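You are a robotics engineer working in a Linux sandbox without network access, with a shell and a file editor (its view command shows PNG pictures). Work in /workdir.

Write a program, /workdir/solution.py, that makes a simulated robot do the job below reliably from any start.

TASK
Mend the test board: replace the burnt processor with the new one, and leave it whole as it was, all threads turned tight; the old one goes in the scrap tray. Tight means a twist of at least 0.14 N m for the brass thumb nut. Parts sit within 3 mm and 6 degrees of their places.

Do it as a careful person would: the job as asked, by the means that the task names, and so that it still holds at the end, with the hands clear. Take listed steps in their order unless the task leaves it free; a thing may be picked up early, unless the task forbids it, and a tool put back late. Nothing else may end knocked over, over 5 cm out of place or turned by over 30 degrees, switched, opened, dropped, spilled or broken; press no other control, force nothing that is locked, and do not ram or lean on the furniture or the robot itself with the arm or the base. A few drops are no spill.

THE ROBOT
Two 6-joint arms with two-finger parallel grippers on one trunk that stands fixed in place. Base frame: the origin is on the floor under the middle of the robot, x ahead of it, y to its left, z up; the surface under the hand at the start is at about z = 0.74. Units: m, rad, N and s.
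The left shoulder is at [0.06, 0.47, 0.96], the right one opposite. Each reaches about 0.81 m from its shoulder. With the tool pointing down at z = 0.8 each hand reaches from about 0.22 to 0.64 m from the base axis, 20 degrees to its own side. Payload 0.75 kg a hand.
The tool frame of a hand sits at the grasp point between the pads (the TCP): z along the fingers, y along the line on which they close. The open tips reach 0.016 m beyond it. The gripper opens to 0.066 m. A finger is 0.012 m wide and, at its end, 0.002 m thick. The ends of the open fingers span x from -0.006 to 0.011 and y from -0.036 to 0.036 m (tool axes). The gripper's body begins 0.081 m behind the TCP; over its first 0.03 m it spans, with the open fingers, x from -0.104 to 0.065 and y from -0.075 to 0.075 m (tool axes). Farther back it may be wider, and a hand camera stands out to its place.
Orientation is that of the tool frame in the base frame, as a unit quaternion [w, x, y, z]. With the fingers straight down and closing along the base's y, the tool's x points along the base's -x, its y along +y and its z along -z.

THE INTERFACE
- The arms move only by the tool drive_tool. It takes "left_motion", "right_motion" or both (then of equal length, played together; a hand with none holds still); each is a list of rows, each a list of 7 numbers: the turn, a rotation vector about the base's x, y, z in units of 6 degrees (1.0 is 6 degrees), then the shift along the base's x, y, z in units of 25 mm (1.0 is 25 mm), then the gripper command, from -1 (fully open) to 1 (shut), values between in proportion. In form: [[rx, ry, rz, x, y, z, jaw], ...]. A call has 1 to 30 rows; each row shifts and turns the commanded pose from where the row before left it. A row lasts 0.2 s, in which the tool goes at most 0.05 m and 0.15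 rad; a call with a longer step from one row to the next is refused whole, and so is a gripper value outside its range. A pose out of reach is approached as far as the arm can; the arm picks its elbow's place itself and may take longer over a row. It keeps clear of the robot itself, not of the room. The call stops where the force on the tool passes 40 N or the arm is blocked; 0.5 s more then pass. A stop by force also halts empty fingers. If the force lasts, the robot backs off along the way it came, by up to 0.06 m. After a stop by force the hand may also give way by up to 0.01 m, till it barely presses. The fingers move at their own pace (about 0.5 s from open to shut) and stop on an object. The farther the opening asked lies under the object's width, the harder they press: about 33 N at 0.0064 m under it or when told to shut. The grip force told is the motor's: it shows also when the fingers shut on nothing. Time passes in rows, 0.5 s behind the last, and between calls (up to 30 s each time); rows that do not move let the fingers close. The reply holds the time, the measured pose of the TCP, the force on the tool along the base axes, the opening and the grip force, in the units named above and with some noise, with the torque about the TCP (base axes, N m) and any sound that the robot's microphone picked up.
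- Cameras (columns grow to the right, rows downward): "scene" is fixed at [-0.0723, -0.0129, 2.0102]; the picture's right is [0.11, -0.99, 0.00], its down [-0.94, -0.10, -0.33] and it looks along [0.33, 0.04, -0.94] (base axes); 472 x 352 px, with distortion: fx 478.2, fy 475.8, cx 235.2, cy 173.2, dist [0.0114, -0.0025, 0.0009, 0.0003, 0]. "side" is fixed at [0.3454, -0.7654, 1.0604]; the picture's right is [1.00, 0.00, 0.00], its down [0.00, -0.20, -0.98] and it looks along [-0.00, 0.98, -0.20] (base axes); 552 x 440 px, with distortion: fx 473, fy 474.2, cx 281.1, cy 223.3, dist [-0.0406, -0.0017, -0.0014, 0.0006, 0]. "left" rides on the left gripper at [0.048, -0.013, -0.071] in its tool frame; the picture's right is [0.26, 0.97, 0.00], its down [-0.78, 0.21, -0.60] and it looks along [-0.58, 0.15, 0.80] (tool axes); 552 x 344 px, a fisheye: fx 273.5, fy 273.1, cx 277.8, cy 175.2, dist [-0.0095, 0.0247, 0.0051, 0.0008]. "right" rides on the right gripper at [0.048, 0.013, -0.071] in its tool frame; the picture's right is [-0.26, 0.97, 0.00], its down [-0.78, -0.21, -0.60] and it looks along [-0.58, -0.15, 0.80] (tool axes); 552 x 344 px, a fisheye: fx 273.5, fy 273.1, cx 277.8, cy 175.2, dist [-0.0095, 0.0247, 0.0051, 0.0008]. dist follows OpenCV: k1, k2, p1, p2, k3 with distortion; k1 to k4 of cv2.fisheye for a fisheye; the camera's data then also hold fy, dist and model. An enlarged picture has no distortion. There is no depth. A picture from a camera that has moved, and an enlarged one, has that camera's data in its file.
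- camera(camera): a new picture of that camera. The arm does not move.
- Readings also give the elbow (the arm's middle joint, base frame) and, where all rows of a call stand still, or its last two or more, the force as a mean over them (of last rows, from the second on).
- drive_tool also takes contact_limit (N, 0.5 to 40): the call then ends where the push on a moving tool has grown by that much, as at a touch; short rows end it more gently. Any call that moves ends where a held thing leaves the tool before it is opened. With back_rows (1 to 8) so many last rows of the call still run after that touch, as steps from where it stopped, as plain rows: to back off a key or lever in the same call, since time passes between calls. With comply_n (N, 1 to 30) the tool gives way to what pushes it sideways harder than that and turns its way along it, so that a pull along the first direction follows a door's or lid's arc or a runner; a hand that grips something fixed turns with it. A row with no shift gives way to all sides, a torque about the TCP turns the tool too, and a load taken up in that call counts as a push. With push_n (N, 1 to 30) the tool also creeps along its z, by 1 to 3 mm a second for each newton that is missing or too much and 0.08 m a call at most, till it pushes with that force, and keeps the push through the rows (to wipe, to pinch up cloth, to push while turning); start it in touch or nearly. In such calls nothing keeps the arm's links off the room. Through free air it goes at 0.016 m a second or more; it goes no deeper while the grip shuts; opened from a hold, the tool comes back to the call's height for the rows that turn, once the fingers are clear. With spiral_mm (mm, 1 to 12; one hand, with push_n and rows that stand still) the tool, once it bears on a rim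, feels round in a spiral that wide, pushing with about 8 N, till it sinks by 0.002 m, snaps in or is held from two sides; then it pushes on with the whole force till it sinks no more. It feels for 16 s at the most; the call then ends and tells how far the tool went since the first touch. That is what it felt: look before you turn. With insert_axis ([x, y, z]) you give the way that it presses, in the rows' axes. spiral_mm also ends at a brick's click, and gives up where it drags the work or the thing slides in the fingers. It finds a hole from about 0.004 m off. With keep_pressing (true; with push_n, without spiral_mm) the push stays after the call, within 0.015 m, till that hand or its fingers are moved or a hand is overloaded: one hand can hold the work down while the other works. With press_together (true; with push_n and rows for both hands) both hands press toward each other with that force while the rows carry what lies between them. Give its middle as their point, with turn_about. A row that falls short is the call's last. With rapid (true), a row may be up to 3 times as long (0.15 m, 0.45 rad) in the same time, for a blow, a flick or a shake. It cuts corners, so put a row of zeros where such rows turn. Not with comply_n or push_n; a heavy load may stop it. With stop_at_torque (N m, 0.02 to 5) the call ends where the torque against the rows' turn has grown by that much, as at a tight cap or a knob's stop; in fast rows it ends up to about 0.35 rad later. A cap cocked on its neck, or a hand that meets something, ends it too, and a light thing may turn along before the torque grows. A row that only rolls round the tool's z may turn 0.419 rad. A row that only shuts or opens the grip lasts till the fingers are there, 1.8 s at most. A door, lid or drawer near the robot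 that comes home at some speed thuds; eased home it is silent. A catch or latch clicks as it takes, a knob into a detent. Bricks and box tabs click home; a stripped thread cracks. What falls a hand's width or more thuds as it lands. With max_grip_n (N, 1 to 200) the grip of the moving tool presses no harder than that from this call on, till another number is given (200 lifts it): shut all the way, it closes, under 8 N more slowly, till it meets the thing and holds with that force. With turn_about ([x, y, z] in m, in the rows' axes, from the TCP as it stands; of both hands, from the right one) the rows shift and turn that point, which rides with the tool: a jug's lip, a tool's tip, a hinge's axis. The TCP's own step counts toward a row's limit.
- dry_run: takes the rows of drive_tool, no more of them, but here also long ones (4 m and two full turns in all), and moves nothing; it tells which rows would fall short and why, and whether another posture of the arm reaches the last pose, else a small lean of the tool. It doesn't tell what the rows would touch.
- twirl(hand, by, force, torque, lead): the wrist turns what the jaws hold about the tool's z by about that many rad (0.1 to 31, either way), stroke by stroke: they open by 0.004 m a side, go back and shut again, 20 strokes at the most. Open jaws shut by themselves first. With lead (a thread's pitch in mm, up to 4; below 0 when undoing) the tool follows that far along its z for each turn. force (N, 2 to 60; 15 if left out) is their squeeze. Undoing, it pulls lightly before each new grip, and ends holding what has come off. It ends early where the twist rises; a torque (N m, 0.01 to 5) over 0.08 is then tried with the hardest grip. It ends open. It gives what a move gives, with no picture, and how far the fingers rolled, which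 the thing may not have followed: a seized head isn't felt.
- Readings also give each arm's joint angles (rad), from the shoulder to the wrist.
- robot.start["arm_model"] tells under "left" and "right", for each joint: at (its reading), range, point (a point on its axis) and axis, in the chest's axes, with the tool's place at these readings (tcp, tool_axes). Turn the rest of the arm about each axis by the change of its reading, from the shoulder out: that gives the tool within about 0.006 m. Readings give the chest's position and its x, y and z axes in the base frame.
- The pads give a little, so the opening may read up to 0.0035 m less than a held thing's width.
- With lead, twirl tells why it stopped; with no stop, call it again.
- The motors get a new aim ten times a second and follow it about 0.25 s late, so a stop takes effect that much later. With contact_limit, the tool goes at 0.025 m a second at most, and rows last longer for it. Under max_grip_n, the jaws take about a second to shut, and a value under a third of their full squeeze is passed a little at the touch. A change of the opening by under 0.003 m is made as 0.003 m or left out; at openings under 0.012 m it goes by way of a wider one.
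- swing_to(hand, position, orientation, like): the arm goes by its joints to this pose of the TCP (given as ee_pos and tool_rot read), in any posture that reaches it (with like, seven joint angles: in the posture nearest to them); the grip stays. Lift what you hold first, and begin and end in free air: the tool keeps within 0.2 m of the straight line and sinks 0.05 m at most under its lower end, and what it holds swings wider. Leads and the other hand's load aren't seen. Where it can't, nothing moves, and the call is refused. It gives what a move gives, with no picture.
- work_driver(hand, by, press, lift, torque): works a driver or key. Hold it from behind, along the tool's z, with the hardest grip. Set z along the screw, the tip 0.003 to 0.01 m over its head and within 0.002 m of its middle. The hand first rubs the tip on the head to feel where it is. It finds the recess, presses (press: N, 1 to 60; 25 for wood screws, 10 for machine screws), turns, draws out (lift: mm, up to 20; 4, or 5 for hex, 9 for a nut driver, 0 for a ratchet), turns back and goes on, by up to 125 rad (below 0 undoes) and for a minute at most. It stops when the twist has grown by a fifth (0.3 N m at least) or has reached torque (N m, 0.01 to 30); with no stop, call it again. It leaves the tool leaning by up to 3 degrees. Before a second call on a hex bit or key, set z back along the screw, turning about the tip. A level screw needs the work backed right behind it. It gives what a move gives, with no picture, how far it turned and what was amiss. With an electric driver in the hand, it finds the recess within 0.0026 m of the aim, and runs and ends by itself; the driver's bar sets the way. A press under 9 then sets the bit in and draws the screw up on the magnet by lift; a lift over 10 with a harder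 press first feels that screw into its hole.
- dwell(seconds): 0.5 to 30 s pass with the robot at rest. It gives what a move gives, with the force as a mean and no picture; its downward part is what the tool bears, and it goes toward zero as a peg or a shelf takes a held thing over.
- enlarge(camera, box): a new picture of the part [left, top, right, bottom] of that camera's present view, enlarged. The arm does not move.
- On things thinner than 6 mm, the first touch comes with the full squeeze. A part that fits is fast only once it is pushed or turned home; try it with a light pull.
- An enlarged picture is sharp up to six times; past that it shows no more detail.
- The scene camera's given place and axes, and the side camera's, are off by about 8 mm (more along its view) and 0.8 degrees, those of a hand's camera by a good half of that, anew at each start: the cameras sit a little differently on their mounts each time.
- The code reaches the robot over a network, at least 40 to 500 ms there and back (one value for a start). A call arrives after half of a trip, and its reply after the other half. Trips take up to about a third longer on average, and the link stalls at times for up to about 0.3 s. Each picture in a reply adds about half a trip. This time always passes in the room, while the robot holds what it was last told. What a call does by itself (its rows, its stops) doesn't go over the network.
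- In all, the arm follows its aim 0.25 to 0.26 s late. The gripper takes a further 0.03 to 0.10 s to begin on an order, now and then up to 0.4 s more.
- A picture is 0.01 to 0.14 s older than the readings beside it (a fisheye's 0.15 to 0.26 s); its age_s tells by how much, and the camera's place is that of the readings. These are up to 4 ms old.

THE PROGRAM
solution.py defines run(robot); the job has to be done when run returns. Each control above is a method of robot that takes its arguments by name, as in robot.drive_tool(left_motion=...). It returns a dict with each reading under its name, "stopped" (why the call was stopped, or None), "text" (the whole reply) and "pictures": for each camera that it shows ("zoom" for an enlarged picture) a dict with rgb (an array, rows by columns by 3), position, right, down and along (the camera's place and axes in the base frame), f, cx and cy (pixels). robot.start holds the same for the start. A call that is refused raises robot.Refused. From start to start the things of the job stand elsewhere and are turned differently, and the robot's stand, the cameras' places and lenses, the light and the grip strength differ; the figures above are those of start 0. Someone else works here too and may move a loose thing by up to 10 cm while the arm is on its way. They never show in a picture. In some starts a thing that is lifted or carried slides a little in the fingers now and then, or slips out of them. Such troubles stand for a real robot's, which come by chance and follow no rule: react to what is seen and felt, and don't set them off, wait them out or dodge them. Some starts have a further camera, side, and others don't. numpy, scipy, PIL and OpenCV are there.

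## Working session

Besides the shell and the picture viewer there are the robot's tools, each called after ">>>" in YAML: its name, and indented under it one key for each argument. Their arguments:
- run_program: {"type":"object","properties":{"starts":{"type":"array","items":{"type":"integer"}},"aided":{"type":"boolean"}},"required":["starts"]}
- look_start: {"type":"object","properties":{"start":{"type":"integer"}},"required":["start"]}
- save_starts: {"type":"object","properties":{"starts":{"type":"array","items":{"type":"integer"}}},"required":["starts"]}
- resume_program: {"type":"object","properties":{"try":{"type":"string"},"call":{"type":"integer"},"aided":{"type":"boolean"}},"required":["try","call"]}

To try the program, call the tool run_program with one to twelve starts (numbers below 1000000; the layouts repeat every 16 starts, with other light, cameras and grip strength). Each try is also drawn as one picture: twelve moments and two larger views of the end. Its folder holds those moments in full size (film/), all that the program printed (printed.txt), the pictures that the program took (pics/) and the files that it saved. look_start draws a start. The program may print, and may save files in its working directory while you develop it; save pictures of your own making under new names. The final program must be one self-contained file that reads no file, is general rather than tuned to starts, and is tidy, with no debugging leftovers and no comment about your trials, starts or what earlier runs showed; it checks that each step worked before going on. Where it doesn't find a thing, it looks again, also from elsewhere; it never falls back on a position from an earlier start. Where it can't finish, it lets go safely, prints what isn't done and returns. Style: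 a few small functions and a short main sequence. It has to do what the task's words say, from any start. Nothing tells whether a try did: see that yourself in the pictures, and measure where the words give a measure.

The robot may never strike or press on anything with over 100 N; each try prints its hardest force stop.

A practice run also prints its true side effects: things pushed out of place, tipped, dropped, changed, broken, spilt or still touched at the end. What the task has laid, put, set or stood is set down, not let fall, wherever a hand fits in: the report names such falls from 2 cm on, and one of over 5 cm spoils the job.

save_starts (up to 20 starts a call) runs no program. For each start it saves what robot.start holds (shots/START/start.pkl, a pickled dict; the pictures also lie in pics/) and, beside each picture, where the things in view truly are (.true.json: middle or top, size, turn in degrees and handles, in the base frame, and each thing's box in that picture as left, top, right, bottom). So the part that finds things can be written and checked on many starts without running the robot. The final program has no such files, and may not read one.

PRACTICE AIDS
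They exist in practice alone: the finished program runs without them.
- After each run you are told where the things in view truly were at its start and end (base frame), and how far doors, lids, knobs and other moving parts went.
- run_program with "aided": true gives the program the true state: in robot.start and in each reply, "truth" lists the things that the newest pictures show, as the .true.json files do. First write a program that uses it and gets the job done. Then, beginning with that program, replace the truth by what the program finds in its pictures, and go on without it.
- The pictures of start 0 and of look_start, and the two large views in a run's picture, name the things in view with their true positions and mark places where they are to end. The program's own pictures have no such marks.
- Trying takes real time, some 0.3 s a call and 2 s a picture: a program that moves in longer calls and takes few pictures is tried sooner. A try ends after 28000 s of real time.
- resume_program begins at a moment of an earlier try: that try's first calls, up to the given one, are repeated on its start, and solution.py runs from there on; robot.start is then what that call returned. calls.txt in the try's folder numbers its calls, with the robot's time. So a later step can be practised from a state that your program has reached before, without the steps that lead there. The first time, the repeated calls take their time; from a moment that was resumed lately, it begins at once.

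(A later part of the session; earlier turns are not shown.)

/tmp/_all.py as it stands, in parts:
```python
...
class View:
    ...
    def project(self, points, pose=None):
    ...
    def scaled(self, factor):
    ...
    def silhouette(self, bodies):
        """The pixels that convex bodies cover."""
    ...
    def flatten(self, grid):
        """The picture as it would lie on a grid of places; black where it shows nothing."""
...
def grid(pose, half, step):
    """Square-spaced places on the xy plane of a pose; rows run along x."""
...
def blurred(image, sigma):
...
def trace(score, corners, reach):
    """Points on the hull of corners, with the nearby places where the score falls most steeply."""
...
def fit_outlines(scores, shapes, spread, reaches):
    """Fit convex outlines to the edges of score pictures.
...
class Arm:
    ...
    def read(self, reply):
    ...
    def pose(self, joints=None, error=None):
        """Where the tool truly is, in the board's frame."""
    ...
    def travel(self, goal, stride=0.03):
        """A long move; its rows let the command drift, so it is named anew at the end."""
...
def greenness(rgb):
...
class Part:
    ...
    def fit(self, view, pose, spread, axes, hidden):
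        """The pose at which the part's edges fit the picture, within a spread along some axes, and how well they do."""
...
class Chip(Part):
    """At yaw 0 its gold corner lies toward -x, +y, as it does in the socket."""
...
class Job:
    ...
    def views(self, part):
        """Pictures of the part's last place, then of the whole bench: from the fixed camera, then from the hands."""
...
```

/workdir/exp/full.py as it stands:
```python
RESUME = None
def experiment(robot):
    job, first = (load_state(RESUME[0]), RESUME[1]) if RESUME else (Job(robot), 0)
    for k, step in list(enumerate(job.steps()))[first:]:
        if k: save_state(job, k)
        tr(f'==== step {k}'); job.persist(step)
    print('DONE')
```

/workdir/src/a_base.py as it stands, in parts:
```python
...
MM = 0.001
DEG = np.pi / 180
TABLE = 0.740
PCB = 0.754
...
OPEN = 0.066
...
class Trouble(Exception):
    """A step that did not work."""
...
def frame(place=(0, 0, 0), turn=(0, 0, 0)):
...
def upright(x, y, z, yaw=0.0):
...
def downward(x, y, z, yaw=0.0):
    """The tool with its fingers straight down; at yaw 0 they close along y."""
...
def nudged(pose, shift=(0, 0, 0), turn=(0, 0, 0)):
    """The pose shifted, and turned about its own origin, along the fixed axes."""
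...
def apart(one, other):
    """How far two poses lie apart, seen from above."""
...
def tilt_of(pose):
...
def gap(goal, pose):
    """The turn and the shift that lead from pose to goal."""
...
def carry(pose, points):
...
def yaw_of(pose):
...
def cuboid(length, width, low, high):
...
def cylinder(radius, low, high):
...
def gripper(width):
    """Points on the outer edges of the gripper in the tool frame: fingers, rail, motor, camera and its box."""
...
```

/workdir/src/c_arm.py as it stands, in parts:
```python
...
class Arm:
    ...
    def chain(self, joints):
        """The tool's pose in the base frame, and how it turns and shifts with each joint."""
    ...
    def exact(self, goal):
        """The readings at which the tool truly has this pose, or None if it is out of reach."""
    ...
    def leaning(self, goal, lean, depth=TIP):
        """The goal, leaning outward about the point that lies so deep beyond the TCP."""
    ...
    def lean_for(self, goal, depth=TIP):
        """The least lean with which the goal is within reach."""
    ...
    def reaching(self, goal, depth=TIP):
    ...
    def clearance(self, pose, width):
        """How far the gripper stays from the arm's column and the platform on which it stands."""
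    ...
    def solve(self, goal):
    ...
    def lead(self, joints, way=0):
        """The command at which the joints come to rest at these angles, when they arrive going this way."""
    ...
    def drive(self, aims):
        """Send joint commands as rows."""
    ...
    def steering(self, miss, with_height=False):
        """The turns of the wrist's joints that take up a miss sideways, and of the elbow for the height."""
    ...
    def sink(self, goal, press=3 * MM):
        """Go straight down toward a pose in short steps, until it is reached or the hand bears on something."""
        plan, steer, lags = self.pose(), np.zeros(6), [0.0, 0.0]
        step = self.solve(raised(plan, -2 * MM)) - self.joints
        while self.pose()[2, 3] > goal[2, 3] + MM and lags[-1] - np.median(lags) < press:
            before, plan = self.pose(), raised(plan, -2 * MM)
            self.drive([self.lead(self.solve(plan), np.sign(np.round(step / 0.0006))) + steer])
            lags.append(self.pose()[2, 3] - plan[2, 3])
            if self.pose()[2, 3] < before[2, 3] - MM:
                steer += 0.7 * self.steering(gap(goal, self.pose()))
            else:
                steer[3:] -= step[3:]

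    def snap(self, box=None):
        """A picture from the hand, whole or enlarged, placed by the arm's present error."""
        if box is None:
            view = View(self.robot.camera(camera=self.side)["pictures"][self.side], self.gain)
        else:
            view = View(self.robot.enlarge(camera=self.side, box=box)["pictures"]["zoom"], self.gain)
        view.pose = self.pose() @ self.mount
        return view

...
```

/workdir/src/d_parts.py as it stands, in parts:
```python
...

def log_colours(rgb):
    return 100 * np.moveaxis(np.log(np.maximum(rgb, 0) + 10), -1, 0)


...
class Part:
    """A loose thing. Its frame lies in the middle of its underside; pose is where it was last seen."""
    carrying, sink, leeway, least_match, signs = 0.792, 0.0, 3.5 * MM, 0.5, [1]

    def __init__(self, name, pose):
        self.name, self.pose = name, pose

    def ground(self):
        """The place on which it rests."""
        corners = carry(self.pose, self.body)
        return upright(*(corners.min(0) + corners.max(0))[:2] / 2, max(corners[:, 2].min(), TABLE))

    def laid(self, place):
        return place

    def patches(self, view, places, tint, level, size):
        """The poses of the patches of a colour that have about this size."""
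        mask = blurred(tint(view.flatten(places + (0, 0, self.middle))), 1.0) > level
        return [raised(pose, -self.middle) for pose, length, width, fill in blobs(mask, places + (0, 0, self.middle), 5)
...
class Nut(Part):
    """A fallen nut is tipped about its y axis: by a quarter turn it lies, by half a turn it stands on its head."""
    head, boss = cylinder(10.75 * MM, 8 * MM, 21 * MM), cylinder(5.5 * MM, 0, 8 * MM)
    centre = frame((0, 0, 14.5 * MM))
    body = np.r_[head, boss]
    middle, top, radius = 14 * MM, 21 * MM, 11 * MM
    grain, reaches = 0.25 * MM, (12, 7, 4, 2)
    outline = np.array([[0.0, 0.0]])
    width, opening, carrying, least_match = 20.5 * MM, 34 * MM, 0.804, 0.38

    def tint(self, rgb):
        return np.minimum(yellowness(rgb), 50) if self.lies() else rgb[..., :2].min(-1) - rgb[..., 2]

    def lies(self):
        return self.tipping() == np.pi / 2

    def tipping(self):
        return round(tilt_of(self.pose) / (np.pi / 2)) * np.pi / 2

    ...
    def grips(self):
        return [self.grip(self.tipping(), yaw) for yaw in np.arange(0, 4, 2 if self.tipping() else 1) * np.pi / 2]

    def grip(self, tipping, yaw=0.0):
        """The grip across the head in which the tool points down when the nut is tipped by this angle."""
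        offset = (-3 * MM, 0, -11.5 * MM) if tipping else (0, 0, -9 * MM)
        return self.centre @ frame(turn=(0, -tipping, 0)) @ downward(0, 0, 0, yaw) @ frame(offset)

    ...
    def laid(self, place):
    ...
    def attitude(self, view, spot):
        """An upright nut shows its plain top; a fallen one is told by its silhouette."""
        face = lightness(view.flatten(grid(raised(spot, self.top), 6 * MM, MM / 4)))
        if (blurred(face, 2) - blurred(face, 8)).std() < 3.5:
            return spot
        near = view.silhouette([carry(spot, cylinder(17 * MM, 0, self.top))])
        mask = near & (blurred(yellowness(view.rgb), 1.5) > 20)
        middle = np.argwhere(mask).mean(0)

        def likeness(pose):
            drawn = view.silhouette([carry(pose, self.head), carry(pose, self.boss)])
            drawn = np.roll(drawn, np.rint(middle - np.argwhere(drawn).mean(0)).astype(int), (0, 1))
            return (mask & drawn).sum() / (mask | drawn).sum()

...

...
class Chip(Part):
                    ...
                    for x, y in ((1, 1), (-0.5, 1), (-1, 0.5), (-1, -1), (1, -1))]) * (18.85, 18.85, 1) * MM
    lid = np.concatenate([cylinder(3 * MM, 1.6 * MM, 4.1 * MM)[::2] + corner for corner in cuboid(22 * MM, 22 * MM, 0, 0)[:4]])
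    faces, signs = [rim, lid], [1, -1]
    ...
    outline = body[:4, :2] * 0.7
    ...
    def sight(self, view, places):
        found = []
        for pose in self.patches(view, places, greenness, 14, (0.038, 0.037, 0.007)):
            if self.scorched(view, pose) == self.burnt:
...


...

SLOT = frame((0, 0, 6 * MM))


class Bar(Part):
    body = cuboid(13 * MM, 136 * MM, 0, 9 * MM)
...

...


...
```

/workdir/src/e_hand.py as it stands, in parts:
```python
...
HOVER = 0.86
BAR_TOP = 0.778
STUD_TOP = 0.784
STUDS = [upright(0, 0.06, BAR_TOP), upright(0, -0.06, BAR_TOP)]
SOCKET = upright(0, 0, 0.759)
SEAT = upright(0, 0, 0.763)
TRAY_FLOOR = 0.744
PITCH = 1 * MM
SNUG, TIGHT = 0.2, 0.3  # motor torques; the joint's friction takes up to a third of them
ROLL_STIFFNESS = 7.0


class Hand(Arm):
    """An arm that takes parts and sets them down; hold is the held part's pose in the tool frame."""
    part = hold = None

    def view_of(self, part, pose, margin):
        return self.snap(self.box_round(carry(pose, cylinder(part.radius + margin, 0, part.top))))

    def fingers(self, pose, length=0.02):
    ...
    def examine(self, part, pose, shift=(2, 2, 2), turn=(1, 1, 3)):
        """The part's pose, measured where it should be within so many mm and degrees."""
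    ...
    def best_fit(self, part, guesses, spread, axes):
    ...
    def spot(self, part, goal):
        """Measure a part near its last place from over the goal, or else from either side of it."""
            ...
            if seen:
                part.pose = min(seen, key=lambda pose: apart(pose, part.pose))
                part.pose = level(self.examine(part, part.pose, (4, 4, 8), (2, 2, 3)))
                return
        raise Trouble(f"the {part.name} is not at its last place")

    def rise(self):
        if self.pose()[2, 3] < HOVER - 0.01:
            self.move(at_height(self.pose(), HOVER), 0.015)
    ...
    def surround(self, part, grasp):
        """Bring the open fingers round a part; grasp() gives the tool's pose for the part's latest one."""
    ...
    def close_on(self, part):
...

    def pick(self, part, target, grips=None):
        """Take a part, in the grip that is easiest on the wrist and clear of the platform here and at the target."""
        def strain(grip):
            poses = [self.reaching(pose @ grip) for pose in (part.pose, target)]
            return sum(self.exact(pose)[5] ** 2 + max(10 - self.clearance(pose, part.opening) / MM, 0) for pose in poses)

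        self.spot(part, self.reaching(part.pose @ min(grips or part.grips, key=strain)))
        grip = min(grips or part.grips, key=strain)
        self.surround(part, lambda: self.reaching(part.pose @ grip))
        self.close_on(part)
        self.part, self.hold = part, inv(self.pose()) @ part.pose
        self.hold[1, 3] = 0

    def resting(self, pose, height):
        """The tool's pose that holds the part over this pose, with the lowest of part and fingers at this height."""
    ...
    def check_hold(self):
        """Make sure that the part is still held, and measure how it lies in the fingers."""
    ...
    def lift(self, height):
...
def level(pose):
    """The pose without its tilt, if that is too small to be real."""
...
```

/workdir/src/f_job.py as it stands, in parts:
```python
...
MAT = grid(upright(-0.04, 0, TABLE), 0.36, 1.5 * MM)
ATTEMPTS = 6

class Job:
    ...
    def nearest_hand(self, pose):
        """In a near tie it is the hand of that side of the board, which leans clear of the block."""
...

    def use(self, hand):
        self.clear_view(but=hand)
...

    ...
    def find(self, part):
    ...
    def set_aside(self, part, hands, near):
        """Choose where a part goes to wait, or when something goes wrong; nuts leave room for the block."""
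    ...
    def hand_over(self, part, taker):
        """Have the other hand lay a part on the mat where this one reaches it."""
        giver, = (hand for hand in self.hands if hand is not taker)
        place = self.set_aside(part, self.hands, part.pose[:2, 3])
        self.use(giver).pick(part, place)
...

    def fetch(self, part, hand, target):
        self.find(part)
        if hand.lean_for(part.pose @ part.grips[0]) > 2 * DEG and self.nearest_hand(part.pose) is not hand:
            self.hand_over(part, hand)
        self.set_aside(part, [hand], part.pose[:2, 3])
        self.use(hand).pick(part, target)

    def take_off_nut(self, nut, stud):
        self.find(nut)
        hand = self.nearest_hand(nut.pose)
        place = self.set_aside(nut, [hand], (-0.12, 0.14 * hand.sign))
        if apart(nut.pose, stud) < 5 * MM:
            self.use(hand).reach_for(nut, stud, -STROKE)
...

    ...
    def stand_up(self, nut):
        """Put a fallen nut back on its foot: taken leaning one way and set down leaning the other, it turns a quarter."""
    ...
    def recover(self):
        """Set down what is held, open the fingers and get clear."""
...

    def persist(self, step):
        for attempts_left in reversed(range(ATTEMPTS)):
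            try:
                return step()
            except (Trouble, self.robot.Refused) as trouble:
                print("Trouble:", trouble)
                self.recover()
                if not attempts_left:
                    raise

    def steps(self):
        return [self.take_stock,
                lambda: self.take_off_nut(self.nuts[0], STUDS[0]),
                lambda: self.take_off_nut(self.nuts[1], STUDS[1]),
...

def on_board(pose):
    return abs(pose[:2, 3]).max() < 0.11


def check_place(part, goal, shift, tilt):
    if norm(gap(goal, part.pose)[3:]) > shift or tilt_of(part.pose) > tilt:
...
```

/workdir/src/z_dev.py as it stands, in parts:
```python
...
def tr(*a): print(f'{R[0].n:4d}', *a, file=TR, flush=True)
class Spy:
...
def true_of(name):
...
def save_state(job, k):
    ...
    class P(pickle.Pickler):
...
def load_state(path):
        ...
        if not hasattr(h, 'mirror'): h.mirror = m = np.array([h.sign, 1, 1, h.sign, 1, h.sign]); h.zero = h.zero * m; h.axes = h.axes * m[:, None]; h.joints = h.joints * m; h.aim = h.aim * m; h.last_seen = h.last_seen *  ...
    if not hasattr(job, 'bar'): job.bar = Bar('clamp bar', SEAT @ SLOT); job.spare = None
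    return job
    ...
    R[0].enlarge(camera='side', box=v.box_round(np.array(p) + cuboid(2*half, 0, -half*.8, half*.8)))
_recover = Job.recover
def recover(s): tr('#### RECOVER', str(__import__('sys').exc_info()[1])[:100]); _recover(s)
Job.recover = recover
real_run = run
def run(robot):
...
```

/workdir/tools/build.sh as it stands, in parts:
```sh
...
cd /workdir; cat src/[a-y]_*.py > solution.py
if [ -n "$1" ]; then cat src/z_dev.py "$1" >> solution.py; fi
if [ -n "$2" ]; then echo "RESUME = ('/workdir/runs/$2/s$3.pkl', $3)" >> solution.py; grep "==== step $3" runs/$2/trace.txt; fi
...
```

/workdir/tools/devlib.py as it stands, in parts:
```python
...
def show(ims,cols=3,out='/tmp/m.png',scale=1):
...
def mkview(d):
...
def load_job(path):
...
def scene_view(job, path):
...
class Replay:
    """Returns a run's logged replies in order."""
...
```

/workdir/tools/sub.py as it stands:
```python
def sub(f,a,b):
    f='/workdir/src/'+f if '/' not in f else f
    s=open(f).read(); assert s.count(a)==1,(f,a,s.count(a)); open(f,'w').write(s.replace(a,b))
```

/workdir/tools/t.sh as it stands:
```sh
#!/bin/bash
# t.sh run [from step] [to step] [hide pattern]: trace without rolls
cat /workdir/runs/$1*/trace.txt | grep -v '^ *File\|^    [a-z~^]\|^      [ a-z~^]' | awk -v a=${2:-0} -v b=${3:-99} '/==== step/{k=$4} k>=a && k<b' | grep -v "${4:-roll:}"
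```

View /tmp/m.png

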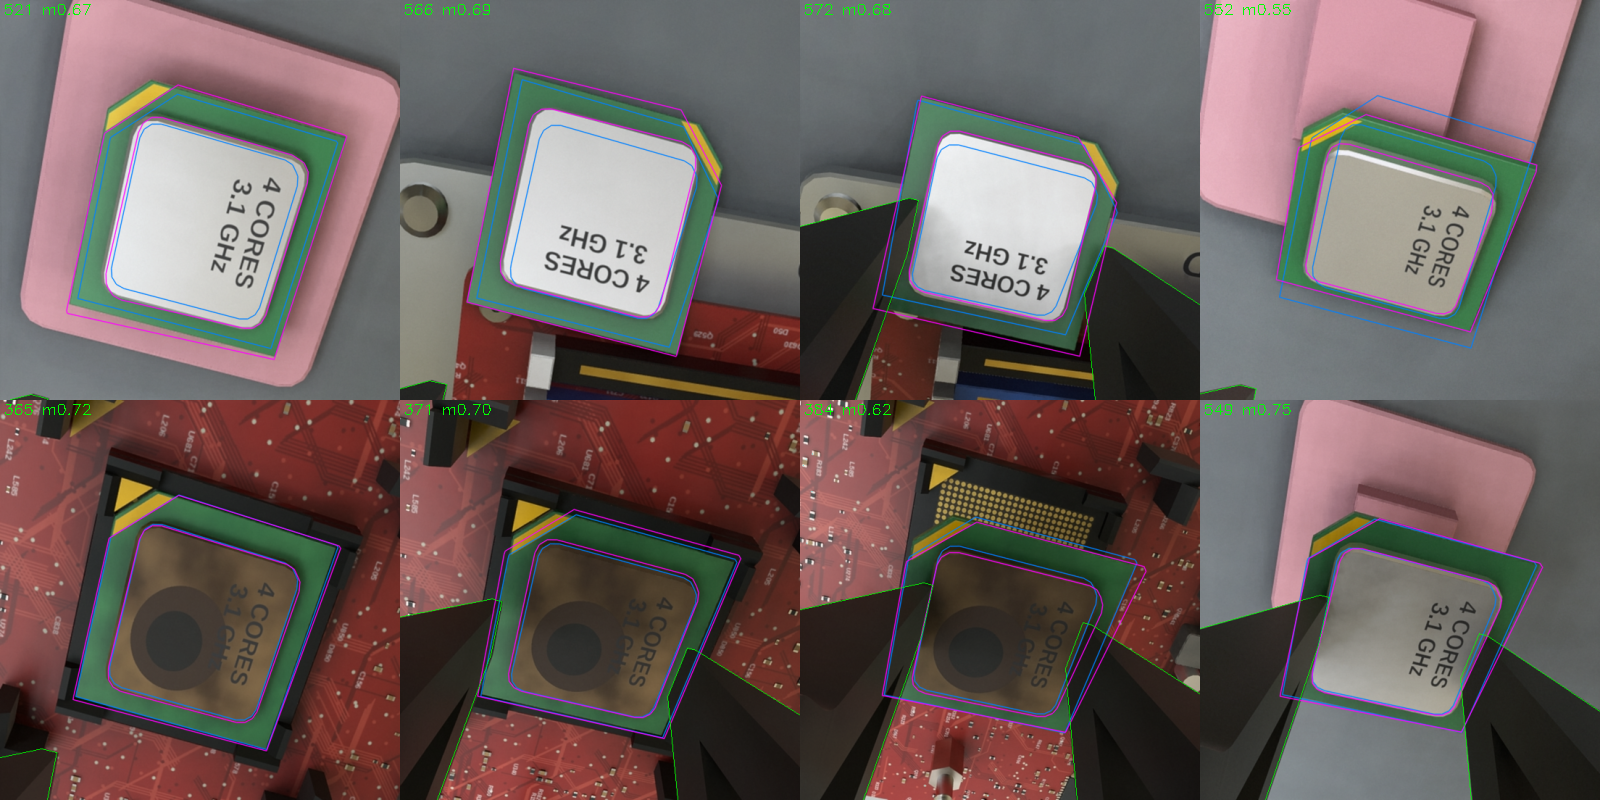

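```bash
cd /workdir && cat > /tmp/t2.py <<'E'
exec(open('/workdir/tools/devlib.py').read())
E=[]
for r in sorted(glob.glob('/workdir/runs/046_*')):
    V=pickle.load(open(r+'/views.pkl','rb'))
    E+=[e for e in V if 'processor' in e['name'] and e['match']>.93 and tilt_of(e['pose'])<.04]
print(len(E))
out=[]
for e in E[::2]:
    v=mkview(e['view']); P=e['pose']; v=v.scaled(norm(P[:3,3]-v.pose[:3,3])/v.focus[0]/Chip.grain)
    score=blurred(greenness(v.rgb),1.0); score[cv2.dilate(v.silhouette(e['args'][-1]),np.ones((7,7)))>0]=np.nan
    def lid(x): return np.concatenate([cylinder(3*MM+x[1],1.6*MM,4.1*MM+x[2])[::2]+c for c in cuboid(*[29*MM+x[0]-2*(3*MM+x[1])]*2,0,0)[:4]])+(x[3],x[4],0)
    x,m=fit_outlines([-score],lambda x:[v.project(carry(P,lid(x)))],np.array([3,3,2,.3,.3])*MM,(8,4,2))
    out.append([*x/MM,m,e['name'][0]=='n'])
out=np.array(out); print(np.median(out[out[:,-1]>0],0),np.median(out[out[:,-1]==0],0),out.std(0))
E
python3 /tmp/t2.py
```

```text
84
[ 0.45  0.63  0.03  0.13 -0.02  1.    1.  ] [ 0.49  0.66 -0.01  0.06 -0.05  1.    0.  ] [0.32 0.42 0.6  0.2  0.21 0.04 0.5 ]
```

```bash
cd /workdir && python3 - <<'E'
exec(open('/workdir/tools/sub.py').read())
sub('d_parts.py','''cylinder(3 * MM, 1.6 * MM, 4.1 * MM)[::2] + corner for corner in cuboid(22 * MM, 22 * MM, 0, 0)[:4]])''','''cylinder(3.6 * MM, 1.6 * MM, 4.1 * MM)[::2] + corner
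                          for corner in cuboid(22.25 * MM, 22.25 * MM, 0, 0)[:4]])''')
E
python3 /tmp/t1.py
```

```text
046_start7 521 0.3s m0.88 t1 z11.3 | m0.88 t1 z11.4 | m0.88 t1 z11.2 | m0.88 t1 z11.3 | m0.88 t1 z11.3
046_start7 566 0.3s m0.87 t24 z7.3 | m0.86 t24 z7.2 | m0.88 t24 z7.2 | m0.54 t7 z5.3 | m0.88 t25 z7.3
046_start7 572 0.2s m0.90 t23 z8.7 | m0.90 t24 z8.7 | m0.90 t23 z8.7 | m0.59 t9 z8.5 | m0.90 t24 z8.7
045_start3 552 0.3s m0.55 t17 z8.8 | m0.95 t27 z7.8 | m0.43 t33 z-0.2 | m0.57 t17 z8.8 | m0.53 t16 z8.1
046_start14 365 0.3s m0.79 t2 z18.2 | m0.79 t3 z18.5 | m0.78 t2 z18.0 | m0.77 t2 z19.4 | m0.81 t2 z18.1
046_start14 371 0.3s m0.87 t0 z18.5 | m0.87 t0 z18.6 | m0.87 t1 z18.5 | m0.87 t0 z18.6 | m0.87 t1 z18.4
046_start14 384 0.2s m0.99 t1 z49.6 | m0.99 t1 z49.6 | m0.99 t0 z49.5 | m0.99 t1 z49.6 | m0.99 t0 z49.5
046_start7 549 0.2s m1.00 t0 z50.5 | m1.00 t1 z50.5 | m1.00 t0 z50.5 | m1.00 t1 z50.5 | m1.00 t1 z50.5
```

```bash
cd /workdir && cat > /tmp/t3.py <<'E'
exec(open('/workdir/tools/devlib.py').read())
E=[]
for r in sorted(glob.glob('/workdir/runs/04[56]_*')):
    V=pickle.load(open(r+'/views.pkl','rb'))
    for e in V:
        p=e['pose']
        if 'processor' in e['name'] and e['match']>.6 and tilt_of(p)<.04 and tuple(e['args'][0])[:3] in ((2,2,2),(4,4,8)) and p[2,3]<.765:
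            z=.759 if norm(p[:2,3])<.004 else .753 if p[2,3]>.748 else .740
            e['z']=z; e['kind']=('far' if e['args'][0][0]==4 else 'near',round(z,3),e['name'][0]); E.append(e)
for rimh,lidh in ((18.85,22.25),(18.85,22.0),(18.75,22.0)):
    Chip.faces=[Chip.rim*(rimh/18.85,rimh/18.85,1), np.concatenate([cylinder(3.6*MM,1.6*MM,4.1*MM)[::2]+c for c in cuboid(lidh*MM,lidh*MM,0,0)[:4]])]
    R={}
    for e in E:
        c=Chip('c',e['guess'],False); p,m=c.fit(mkview(e['view']),e['pose'],(4,4,8,8,8,3),e['pose'],e['args'][-1])
        R.setdefault(e['kind'],[]).append([(e['pose'][2,3]-e['z'])/MM,e['match'],(p[2,3]-e['z'])/MM,m,tilt_of(p)/DEG])
    print(rimh,lidh)
    for k,v in sorted(R.items()): print(' ',k,len(v),np.mean(v,0),'sd',np.std(v,0)[[0,2]],'min m',np.min(v,0)[3],'max t',np.max(v,0)[4].round(1))
E
python3 /tmp/t3.py
```

```text
18.85 22.25
  ('far', 0.74, 'b') 7 [-0.23  1.   -1.04  0.94  0.8 ] sd [0.27 0.44] min m 0.8975 max t 1.1
  ('far', 0.74, 'n') 2 [-0.96  0.99 -1.78  0.87  0.43] sd [0.21 0.23] min m 0.8675 max t 0.5
  ('far', 0.753, 'n') 19 [-1.39  0.97 -1.75  0.9   3.6 ] sd [1.11 1.59] min m 0.855 max t 24.6
  ('far', 0.759, 'b') 14 [ 1.14  0.92 -0.49  0.77  1.57] sd [0.28 0.35] min m 0.7075 max t 3.4
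  ('near', 0.74, 'b') 6 [-0.3   0.96 -0.45  0.97  0.33] sd [0.36 0.22] min m 0.9536784741144414 max t 0.5
  ('near', 0.74, 'n') 2 [-0.74  0.98 -0.93  0.91  0.27] sd [0.07 0.01] min m 0.8554913294797688 max t 0.5
  ('near', 0.753, 'n') 17 [-0.79  0.99 -0.56  0.89  0.99] sd [0.62 0.69] min m 0.8222222222222222 max t 1.9
  ('near', 0.759, 'b') 14 [ 0.66  0.8  -0.57  0.85  1.04] sd [0.26 0.2 ] min m 0.7422096317280453 max t 1.7
  ('near', 0.759, 'n') 10 [ 0.42  0.86 -0.71  0.85  1.26] sd [0.2  0.49] min m 0.8 max t 1.8
18.85 22.0
  ('far', 0.74, 'b') 7 [-0.23  1.   -0.24  1.    1.33] sd [0.27 0.3 ] min m 0.9975 max t 1.5
  ('far', 0.74, 'n') 2 [-0.96  0.99 -0.88  0.99  1.81] sd [0.21 0.19] min m 0.9775 max t 1.9
  ('far', 0.753, 'n') 19 [-1.39  0.97 -0.99  0.99  4.68] sd [1.11 1.54] min m 0.9825 max t 26.8
  ('far', 0.759, 'b') 14 [1.14 0.92 0.38 0.95 0.72] sd [0.28 0.27] min m 0.9225 max t 1.3
  ('near', 0.74, 'b') 6 [-0.3   0.96  0.05  0.97  0.46] sd [0.36 0.18] min m 0.9459459459459459 max t 0.6
  ('near', 0.74, 'n') 2 [-0.74  0.98 -0.38  0.86  1.06] sd [0.07 0.02] min m 0.838150289017341 max t 1.1
  ('near', 0.753, 'n') 17 [-0.79  0.99  0.16  0.86  2.14] sd [0.62 0.7 ] min m 0.7824858757062146 max t 3.3
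  ('near', 0.759, 'b') 14 [0.66 0.8  0.3  0.89 0.48] sd [0.26 0.19] min m 0.8693181818181818 max t 0.8
  ('near', 0.759, 'n') 10 [0.42 0.86 0.04 0.9  0.4 ] sd [0.2  0.22] min m 0.8196286472148541 max t 0.8
18.75 22.0
  ('far', 0.74, 'b') 7 [-0.23  1.    0.29  0.99  1.01] sd [0.27 0.32] min m 0.965 max t 1.2
  ('far', 0.74, 'n') 2 [-0.96  0.99 -0.44  0.93  1.01] sd [0.21 0.21] min m 0.875 max t 1.2
  ('far', 0.753, 'n') 19 [-1.39  0.97 -0.51  0.95  4.08] sd [1.11 1.57] min m 0.88 max t 25.4
  ('far', 0.759, 'b') 14 [1.14 0.92 0.64 0.87 1.2 ] sd [0.28 0.29] min m 0.795 max t 1.9
  ('near', 0.74, 'b') 6 [-0.3   0.96  0.24  0.97  0.36] sd [0.36 0.2 ] min m 0.9578651685393258 max t 0.5
  ('near', 0.74, 'n') 2 [-0.74  0.98 -0.21  0.89  0.49] sd [0.07 0.03] min m 0.8439306358381503 max t 0.7
  ('near', 0.753, 'n') 17 [-0.79  0.99  0.17  0.85  1.37] sd [0.62 0.68] min m 0.8222222222222222 max t 2.3
  ('near', 0.759, 'b') 14 [0.66 0.8  0.31 0.9  0.77] sd [0.26 0.22] min m 0.8243626062322946 max t 1.3
  ('near', 0.759, 'n') 10 [0.42 0.86 0.17 0.91 0.83] sd [0.2  0.37] min m 0.8328912466843501 max t 1.6
```

```bash
cd /workdir && python3 - <<'E'
exec(open('/workdir/tools/sub.py').read())
sub('d_parts.py','''cylinder(3.6 * MM, 1.6 * MM, 4.1 * MM)[::2] + corner
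                          for corner in cuboid(22.25 * MM, 22.25 * MM, 0, 0)[:4]])''','''cylinder(3.6 * MM, 1.6 * MM, 4.1 * MM)[::2] + corner for corner in cuboid(0.022, 0.022, 0, 0)[:4]])''')
sub('d_parts.py','''    carrying, sink, leeway, least_match, signs = 0.792, 0.0, 3.5 * MM, 0.5, [1]

    def __init__(self, name, pose):
        self.name, self.pose = name, pose
''','''    carrying, sink, leeway, least_match, signs = 0.792, 0.0, 3.5 * MM, 0.5, [1]
    sway, tilts = 8, [(0, 0, 0), (0.4, 0, 0), (-0.4, 0, 0), (0, 0.4, 0), (0, -0.4, 0)]

    def __init__(self, name, pose):
        self.name, self.pose = name, pose
        self.misses = np.zeros(4)
''')
sub('d_parts.py','''    width, opening, carrying, least_match = 20.5 * MM, 34 * MM, 0.804, 0.38
''','''    width, opening, carrying, least_match = 20.5 * MM, 34 * MM, 0.804, 0.38
    sway, tilts = 2, [(0, 0, 0)]
''')
sub('d_parts.py','''        return [self.grip(self.tipping(), yaw) for yaw in np.arange(0, 4, 2 if self.tipping() else 1) * np.pi / 2]
''','''        return [self.grip(self.tipping(), yaw) for yaw in np.radians([0, 180, 90, 270])]
''')
sub('d_parts.py','''        if (blurred(face, 2) - blurred(face, 8)).std() < 3.5:
            return spot
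''','''        if on_stud(spot) or np.percentile(np.hypot(*np.gradient(blurred(face, 1))), 95) < 5.3:
            return spot
''')
sub('d_parts.py','''greenness, 14, (0.038, 0.037, 0.007)):''','''greenness, 14, (0.038, 0.035, 0.011)):''')
sub('e_hand.py','''BAR_TOP = 0.778
STUD_TOP = 0.784
STUDS = [upright(0, 0.06, BAR_TOP), upright(0, -0.06, BAR_TOP)]
SOCKET = upright(0, 0, 0.759)
SEAT = upright(0, 0, 0.763)
TRAY_FLOOR = 0.744
''','')
sub('d_parts.py','''def log_colours(rgb):''','''BAR_TOP = 0.778
STUD_TOP = 0.784
STUDS = [upright(0, 0.06, BAR_TOP), upright(0, -0.06, BAR_TOP)]
SOCKET = upright(0, 0, 0.759)
SEAT = upright(0, 0, 0.763)
SLOT = frame((0, 0, 6 * MM))
TRAY_FLOOR = 0.744


def on_board(pose):
    return abs(pose[:2, 3]).max() < 0.11


def on_stud(pose):
    return min(apart(pose, stud) for stud in STUDS) < 5 * MM


def log_colours(rgb):''')
sub('d_parts.py','''SLOT = frame((0, 0, 6 * MM))


class Bar''','''class Bar''')
sub('f_job.py','''def on_board(pose):
    return abs(pose[:2, 3]).max() < 0.11


''','')
# sink
s=open('/workdir/src/c_arm.py').read()
a=s.index('        plan, steer, lags = self.pose()'); b=s.index('    def snap(')
s=s[:a]+'''        plan, steer, lags = self.joints, np.zeros(6), [0.0, 0.0]
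        while self.pose()[2, 3] > goal[2, 3] + MM:
            lag, height = lags[-1] - np.median(lags), self.pose()[2, 3]
            if lag > 3 * press or lag > press and self.reply[self.side + "_force"][2] > 5:
                return
            step = np.linalg.solve(self.chain(plan)[1], (0, 0, 0, 0, 0, -2 * MM))
            plan = plan + step
            self.drive([self.lead(plan, np.sign(np.round(step / 0.0006))) + steer])
            lags.append(self.pose()[2, 3] - self.pose(plan)[2, 3])
            if self.pose()[2, 3] < height - MM:
                steer += 0.7 * self.steering(gap(goal, self.pose()))
            else:
                steer[3:] -= step[3:]

'''+s[b:]
open('/workdir/src/c_arm.py','w').write(s)
sub('e_hand.py','''                part.pose = min(seen, key=lambda pose: apart(pose, part.pose))
                part.pose = level(self.examine(part, part.pose, (4, 4, 8), (2, 2, 3)))
                return
''','''                part.pose = min(seen, key=lambda pose: apart(pose, part.pose))
                ray = (self.pose() @ self.mount - part.pose)[:3, 3]
                guesses = [nudged(part.pose, ray / ray[2] * up * MM) @ frame(turn=tilt)
                           for up in (0, 14, -14, 28, 42) for tilt in part.tilts]
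                part.pose = level(self.best_fit(part, guesses, (5, 5, 9, part.sway, part.sway, 4), part.pose))
                return
''')
sub('e_hand.py','''        """Take a part, in the grip that is easiest on the wrist and clear of the platform here and at the target."""
        def strain(grip):
            poses = [self.reaching(pose @ grip) for pose in (part.pose, target)]
            return sum(self.exact(pose)[5] ** 2 + max(10 - self.clearance(pose, part.opening) / MM, 0) for pose in poses)

        self.spot(part, self.reaching(part.pose @ min(grips or part.grips, key=strain)))
        grip = min(grips or part.grips, key=strain)
        self.surround(part, lambda: self.reaching(part.pose @ grip))
        self.close_on(part)
        self.part, self.hold = part, inv(self.pose()) @ part.pose
''','''        """Take a part, in the grip that suits the arm best here and at the target and has failed least."""
        def choose():
            options = grips or part.grips
            choice = np.argmin([self.strain(part.pose @ grip) + self.strain(target @ grip) + 12 * misses
                                for grip, misses in zip(options, part.misses)])
            return choice, options[choice]

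        self.spot(part, downward(*(part.pose @ choose()[1])[:3, 3], yaw_of(part.pose @ choose()[1])))
        choice, grip = choose()
        part.misses[choice] += 1
        self.surround(part, lambda: self.reaching(part.pose @ grip))
        self.close_on(part)
        part.misses[:] = 0
        self.part, self.hold = part, inv(self.pose()) @ part.pose
''')
sub('e_hand.py','''    def pick(self, part, target, grips=None):''','''    def strain(self, grasp):
        """How badly a pose of the tool suits: rolled far, out of reach, one finger low, or near the platform or the bench."""
        lean = self.lean_for(grasp)
        if lean == np.inf:
            return 1000
        grasp = self.leaning(grasp, lean)
        body = carry(grasp, gripper(OPEN)[gripper(OPEN)[:, 2] < -0.05])
        return (self.exact(grasp)[5] ** 2 + lean / DEG / 2 + 25 * abs(grasp[2, 1])
                + max(10 - self.clearance(grasp, OPEN) / MM, 0) + max(0.8 - body[:, 2].min(), 0) / MM / 2)

    def pick(self, part, target, grips=None):''')
sub('f_job.py','''        self.set_aside(part, [hand], part.pose[:2, 3])
''','''        self.spare = part.ground()
        if on_board(part.pose) or isinstance(part, Chip):
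            self.set_aside(part, [hand], part.pose[:2, 3])
''')
sub('f_job.py','''        if hand.lean_for(part.pose @ part.grips[0]) > 2 * DEG and self.nearest_hand(part.pose) is not hand:
''','''        leans = {other: other.lean_for(part.pose @ part.grips[0]) for other in self.hands}
        if leans[hand] > min(leans.values()) + 2 * DEG:
''')
sub('f_job.py','''(-0.12, 0.14 * hand.sign))''','''(-0.12, 2 * stud[1, 3]))''')
sub('f_job.py','''        self.find(nut)
        if nut.tipping():
            self.stand_up(nut)
''','''        fallen = nut.tipping()
        self.find(nut)
        if fallen or nut.tipping():
            self.stand_up(nut)
''')
s=open('/workdir/src/f_job.py').read()
a=s.index('    def persist('); b=s.index('    def steps(')
s=s[:a]+'''    def persist(self, step):
        """Try a step again and again, each time from a safe state; tells whether it worked."""
        for attempt in range(ATTEMPTS):
            try:
                if attempt:
                    self.recover()
                step()
                return True
            except Exception as trouble:
                print("Trouble:", trouble)
        return False

'''+s[b:]
s=s.replace('ATTEMPTS = 6','ATTEMPTS = 10')
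open('/workdir/src/f_job.py','w').write(s)
E
grep -n "def pick" -A22 src/e_hand.py | head -5
```

```text
94:    def pick(self, part, target, grips=None):
95-        """Take a part, in the grip that suits the arm best here and at the target and has failed least."""
96-        def choose():
97-            options = grips or part.grips
98-            choice = np.argmin([self.strain(part.pose @ grip) + self.strain(target @ grip) + 12 * misses
```

```bash
cd /workdir && python3 - <<'E'
exec(open('/workdir/tools/sub.py').read())
sub('e_hand.py','''        self.hold[1, 3] = 0
''','''        across = carry(self.hold, part.body)[:, 1]
        self.hold[1, 3] -= (across.min() + across.max()) / 2
''')
sub('e_hand.py','''self.strain(target @ grip) + 12 * misses
                                for grip, misses in zip(options, part.misses)])''','''self.strain(target @ grip) + 12 * handicap
                                for grip, handicap in zip(options, part.handicaps())])''')
sub('d_parts.py','''    def laid(self, place):
        return place
''','''    def laid(self, place):
        return place

    def handicaps(self):
        return self.misses
''')
sub('d_parts.py','''    def grip(self, tipping, yaw=0.0):''','''    def handicaps(self):
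        """A lying nut is taken by its ends only where there is no room beside it."""
        return self.misses + np.multiply(self.lies(), (0, 0, 1.2, 1.2))

    def grip(self, tipping, yaw=0.0):''')
sub('f_job.py','''        leans = {other: other.lean_for(part.pose @ part.grips[0]) for other in self.hands}
        if leans[hand] > min(leans.values()) + 2 * DEG:
''','''        own, others = (arm.lean_for(part.pose @ part.grips[0]) for arm in (hand, self.other(hand)))
        if own > others + 2 * DEG or part.misses.sum() % 4 == 3 and others < 15 * DEG:
''')
sub('f_job.py','''        giver, = (hand for hand in self.hands if hand is not taker)
''','''        giver = self.other(taker)
''')
sub('f_job.py','''    def use(self, hand):''','''    def other(self, hand):
        return self.hands[hand is self.hands[0]]

    def use(self, hand):''')
sub('z_dev.py','''_recover = Job.recover
def recover(s): tr('#### RECOVER', str(__import__('sys').exc_info()[1])[:100]); _recover(s)
Job.recover = recover
''','''import builtins
def print(*a, **k):
    if a[0] == 'Trouble:':
        tr('#### RECOVER', str(a[1])[:100])
        if not isinstance(a[1], Trouble): tr(traceback.format_exc()); builtins.print('BUG', repr(a[1])[:100])
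    else: builtins.print(*a, **k)
''')
sub('z_dev.py','''    if not hasattr(job, 'bar')''','''    for p in (*job.nuts, job.block, job.burnt, job.fresh): p.__dict__.setdefault('misses', np.zeros(4))
    if not hasattr(job, 'bar')''')
open('/workdir/exp/full.py','w').write('''RESUME = None
def experiment(robot):
    job, first = (load_state(RESUME[0]), RESUME[1]) if RESUME else (Job(robot), 0)
    for k, step in list(enumerate(job.steps()))[first:]:
        if k: save_state(job, k)
        tr(f'==== step {k}')
        if not job.persist(step): return print('FAILED at', k)
    print('DONE')
''')
open('/workdir/exp/drops.py','w').write('''RESUME = None
DROPS = {'processor': 3, 'nut': 0, 'block': 0}
LAST = 6
import random
LEFT = {}
_carry = Hand.carry_to
def carry_to(s, target, height=None):
    key = (STEP[0], s.part.name); kind = s.part.name.split()[-1]
    LEFT.setdefault(key, DROPS[kind])
    goal = STUDS[0] if STEP[0] == 7 else STUDS[1] if STEP[0] == 8 else target
    if LEFT[key] and height is None:
        LEFT[key] -= 1; part = s.part
        s.lift(part.carrying); s.check_hold()
        if kind == 'processor': x, y = RND.uniform(-0.11, 0.03), RND.uniform(-0.11, 0.04)
        elif kind == 'block': x, y = RND.uniform(-0.005, 0.012), RND.uniform(0.0, 0.14)
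        else: x, y = RND.uniform(-0.11, 0.0), RND.uniform(-0.1, 0.1)
        spot = part.laid(upright(x, y, TABLE, yaw_of(part.pose) + RND.uniform(-.3, .3) * (kind != 'block')))
        s.travel(s.resting(spot, part.carrying), 0.015)
        part.pose = s.pose() @ s.hold
        s.grip(min(s.width + 0.012, OPEN)); s.robot.dwell(seconds=1.5)
        tr(f'#### DROP at {x/MM:.0f},{y/MM:.0f}', true_of(part.name))
        part.pose = level(part.pose); s.part = None
        raise Trouble('test drop')
    return _carry(s, target, height)
Hand.carry_to = carry_to
STEP = [0]; ATTEMPTS = 16
def experiment(robot):
    global RND
    RND = random.Random(int(robot.start['left_ee_pos'][0] * 1e4))
    job, first = (load_state(RESUME[0]), RESUME[1]) if RESUME else (Job(robot), 0)
    for k, step in list(enumerate(job.steps()))[first:LAST]:
        if k: save_state(job, k)
        tr(f'==== step {k}'); STEP[0] = k
        if not job.persist(step): return print('FAILED at', k)
    print('DONE')
''')
E
tools/build.sh exp/drops.py 046_start7 5
```

```text
 513 ==== step 5
```

>>> resume_program:
  try: "046_start7"
  call: 513
  aided: true

```text
start 7: the program ran to its end; ended at 1258 s after 332 calls; force stops 0; side effects: none; picture: runs/047_start7/film.png
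truly, at the start (base frame, m): new processor middle [0.284, 0.05, 0.755], turned -80.0 degrees; finned aluminium block middle [0.462, 0.162, 0.78], turned -90.0 degrees; black clamp bar middle [0.462, 0.162, 0.773], turned -90.0 degrees; brass thumb nut middle [0.462, 0.222, 0.788], turned -90.0 degrees; brass thumb nut middle [0.462, 0.102, 0.788], turned -90.0 degrees; rig scrap top [0.471, -0.03, 0.744], turned -80.0 degrees; pink chip rest middle [0.284, 0.05, 0.746], turned -80.0 degrees; scrap tray middle [0.471, -0.03, 0.751], turned -80.0 degrees; pink chip rest middle [0.312, 0.367, 0.746], turned -90.0 degrees; black blower middle [0.317, -0.215, 0.745], turned -98.0 degrees; disk caddy middle [0.437, -0.213, 0.745], turned -87.0 degrees; swab tube middle [0.365, 0.557, 0.781], turned -90.0 degrees
truly, at the end (base frame, m): new processor middle [0.426, 0.093, 0.756], turned -100.0 degrees; finned aluminium block middle [0.476, 0.356, 0.757], turned -90.0 degrees; black clamp bar middle [0.476, 0.355, 0.75], turned -90.0 degrees; brass thumb nut middle [0.346, 0.301, 0.75], turned 60.0 degrees; brass thumb nut middle [0.303, 0.303, 0.75], turned 74.0 degrees; burnt processor middle [0.464, -0.023, 0.746], turned -80.0 degrees; rig scrap top [0.471, -0.03, 0.744], turned -81.0 degrees; scrap tray middle [0.471, -0.03, 0.751], turned -81.0 degrees; pink chip rest middle [0.284, 0.05, 0.746], turned -80.0 degrees; disk caddy middle [0.437, -0.213, 0.745], turned -87.0 degrees; pink chip rest middle [0.312, 0.367, 0.746], turned -90.0 degrees; blue main board middle [0.377, -0.36, 0.748], turned -88.0 degrees; black blower middle [0.317, -0.215, 0.745], turned -98.0 degrees; test board leaflet middle [0.794, 0.055, 0.873], turned -97.0 degrees; copper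 heat pipe middle [0.547, -0.308, 0.753], turned -90.0 degrees; pink cooler rest middle [0.547, -0.31, 0.748], turned -90.0 degrees
FAILED at 5
```

```bash
cd /workdir && cat > tools/d.sh <<'E'
#!/bin/bash
# d.sh run: drops, finds, troubles
for r in /workdir/runs/$1*; do echo "== ${r##*/}"; grep "====\|####\|find:" $r/trace.txt | grep -v "scrap tray\|xx find" | sed 's/#### //; s/RECOVER/!/; s/processor//; s/  */ /g' | grep -v "! test drop" | cut -c1-${2:-110}; done
E
chmod +x tools/d.sh; tools/d.sh 047 | head -40; tools/t.sh 047 | grep -v "fit:" | cut -c1-200 | sed -n '1,40p'
```

```text
== 047_start7
 513 ==== step 5
 514 find: new [-177.4 -114.8 0. ] y9.9 t0.0 T:(-178,-112,13 y10 t0)
 542 ! stopped in row 10 (left hand): the held thing left the tool; the commanded pose is now the measured 
 606 find: new [-107.6 -38.1 0. ] y15.9 t0.0 T:(-111,-39,0 y17 t7)
 649 DROP at -106,-40 T:(-107,-42,0 y6 t8)
 671 find: new [-107.2 -41.7 0. ] y3.9 t0.0 T:(-107,-42,0 y6 t8)
 710 DROP at 12,-42 T:(-36,-69,14 y-10 t180)
 718 find: new [-33.9 -72. 0. ] y-99.5 t0.0 T:(-36,-69,14 y-10 t180)
 725 ! the new is not as it should be
 728 find: new [-34. -71.9 0. ] y-99.9 t0.0 T:(-36,-69,14 y-10 t180)
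 735 ! the new is not as it should be
 738 find: new [-34. -72. 0.] y-99.5 t0.0 T:(-36,-69,14 y-10 t180)
 745 ! the new is not as it should be
 748 find: new [-34. -71.9 0. ] y-99.8 t0.0 T:(-36,-69,14 y-10 t180)
 755 ! the new is not as it should be
 758 find: new [-34. -72. 0.] y-99.1 t0.0 T:(-36,-69,14 y-10 t180)
 765 ! the new is not as it should be
 768 find: new [-34.1 -71.9 0. ] y-99.5 t0.0 T:(-36,-69,14 y-10 t180)
 775 ! the new is not as it should be
 778 find: new [-34.1 -72. 0. ] y-99.1 t0.0 T:(-36,-69,14 y-10 t180)
 785 ! the new is not as it should be
 788 find: new [-34. -71.9 0. ] y-99.9 t0.0 T:(-36,-69,14 y-10 t180)
 795 ! the new is not as it should be
 798 find: new [-34.1 -72. 0. ] y-99.5 t0.0 T:(-36,-69,14 y-10 t180)
 805 ! the new is not as it should be
 808 find: new [-34. -72.1 0. ] y-99.5 t0.0 T:(-36,-69,14 y-10 t180)
 815 ! the new is not as it should be
 818 find: new [-34. -71.9 0. ] y-100.0 t0.0 T:(-36,-69,14 y-10 t180)
 825 ! the new is not as it should be
 828 find: new [-34. -72. 0.] y-99.5 t0.0 T:(-36,-69,14 y-10 t180)
 835 ! the new is not as it should be
 838 find: new [-33.9 -72. 0. ] y-99.7 t0.0 T:(-36,-69,14 y-10 t180)
 845 ! the new is not as it should be
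 513 ==== step 5
 514 find: new processor [-177.4 -114.8    0. ] y9.9 t0.0 T:(-178,-112,13 y10 t0)
 515 set_aside: new processor [-178.  -190.5    0. ] y-0.0 t0.0
 536 sink: 0.2,0.6,12.2 0.0,0.9,8.9 -0.5,1.5,6.2 -0.1,-0.7,5.1 -0.0,-0.8,5.1 0.2,-1.1,5.1 F11.5
 536 lower: l [-177.1 -116.6   30.1] y-79.5 t179.5 F[-6.9 11.6 11.5] w32.9 g0.0 off [ 0.2 -1.1  0.1]
 538 close_on: l [-176.8 -116.7   30.3] y-79.5 t179.5 F[-2.3  3.1  4.4] w27.8 g33.0
 540 check_hold: [ 4.2  0.2 18.1] tilt [-0.5  0.3]
 541    !! [drive_tool] stopped in row 10 (left hand): the held thing left the tool; the commanded pose is now the
 542    xx drive: stopped in row 10 (left hand): the held thing left the tool; the commanded pose is now the measured one
 542 #### RECOVER stopped in row 10 (left hand): the held thing left the tool; the commanded pose is now the measured 
 563 locate: FAILED
 587 calibrate: right [ 0.5 -0.3 -0.1 -3.4  1.5 -0.6] [ 5.3 -2.1  0.6 -0.2  0.1 -0. ]
 606 find: new processor [-107.6  -38.1    0. ] y15.9 t0.0 T:(-111,-39,0 y17 t7)
 610 set_aside: new processor [-175.   -31.5    0. ] y-0.0 t0.0
 641 sink: 0.3,-1.6,17.2 -0.4,-0.5,13.7 -0.7,0.4,11.5 0.4,0.4,10.1 0.3,-0.2,7.5 -0.2,0.4,4.8 -0.2,0.3,4.6 0.3,-0.3,4.4 0.5,-1.0,4.3 F13.2
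 641 lower: l [-108.8  -38.9   19.7] y16.8 t174.4 F[-6.1  8.3 13.2] w31.7 g0.2 off [ 0.5 -1.  -0.7]
 643 close_on: l [-108.4  -39.5   20.3] y16.9 t174.4 F[-5.7  7.2  5.6] w27.8 g33.1
 645 check_hold: [ 3.4  0.  17. ] tilt [-1.4  0.4]
 649 #### DROP at -106,-40  T:(-107,-42,0 y6 t8)
 649 #### RECOVER test drop
 671 find: new processor [-107.2  -41.7    0. ] y3.9 t0.0 T:(-107,-42,0 y6 t8)
 675 set_aside: new processor [-170.5  -33.     0. ] y-0.0 t0.0
 702 sink: 0.2,-1.0,13.8 0.4,0.7,10.3 0.2,1.0,7.9 0.1,0.8,6.8 0.3,-0.1,4.5 0.5,-1.0,4.6 0.6,-1.3,4.5 0.7,-1.6,4.5 F11.4
 702 lower: l [-105.   -43.1   20.3] y5.7 t173.7 F[-2.7  1.4 11.4] w33.1 g0.7 off [ 0.7 -1.6 -0.5]
 704 close_on: l [-104.9  -43.6   20.8] y5.7 t173.7 F[-2.8  3.6  5.4] w27.8 g33.7
 706 check_hold: [ 3.6  0.1 17.3] tilt [-0.5 -0.1]
 710 #### DROP at 12,-42  T:(-36,-69,14 y-10 t180)
 710 #### RECOVER test drop
 718 find: new processor [-33.9 -72.    0. ] y-99.5 t0.0 T:(-36,-69,14 y-10 t180)
 719 set_aside: new processor [ -89.5 -150.     0. ] y-0.0 t0.0
 725 #### RECOVER the new processor is not as it should be
 728 find: new processor [-34.  -71.9   0. ] y-99.9 t0.0 T:(-36,-69,14 y-10 t180)
 729 set_aside: new processor [ -89.5 -150.     0. ] y-0.0 t0.0
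 735 #### RECOVER the new processor is not as it should be
 738 find: new processor [-34. -72.   0.] y-99.5 t0.0 T:(-36,-69,14 y-10 t180)
 739 set_aside: new processor [ -88. -150.    0.] y-0.0 t0.0
 745 #### RECOVER the new processor is not as it should be
 748 find: new processor [-34.  -71.9   0. ] y-99.8 t0.0 T:(-36,-69,14 y-10 t180)
 749 set_aside: new processor [ -88. -150.    0.] y-0.0 t0.0
 755 #### RECOVER the new processor is not as it should be
```

```bash
cd /workdir && python3 - <<'E'
exec(open('/workdir/tools/devlib.py').read())
job=load_job('runs/046_start7/s5.pkl')
r=Replay('047_start7',513)
print(list(r.files.items())[:3])
ims=[]
for n in (550,551,718):
    k=min(r.files,key=lambda m:abs(m-n)); v=scene_view(job,r.files[k]); v.rgb*=job.bench.gain
    im=v.flatten(grid(upright(0,0,PCB),.13,.4*MM))[::-1,::-1]; im=np.ascontiguousarray(im.clip(0,255).astype(np.uint8)); cv2.putText(im,str(k),(3,14),0,.5,(0,255,0)); ims.append(im)
show(ims[::2],2)
E
```

```text
[(514, '/workdir/runs/047_start7/pics/562_zoom.png'), (515, '/workdir/runs/047_start7/pics/563_zoom.png'), (519, '/workdir/runs/047_start7/pics/567_zoom.png')]
```

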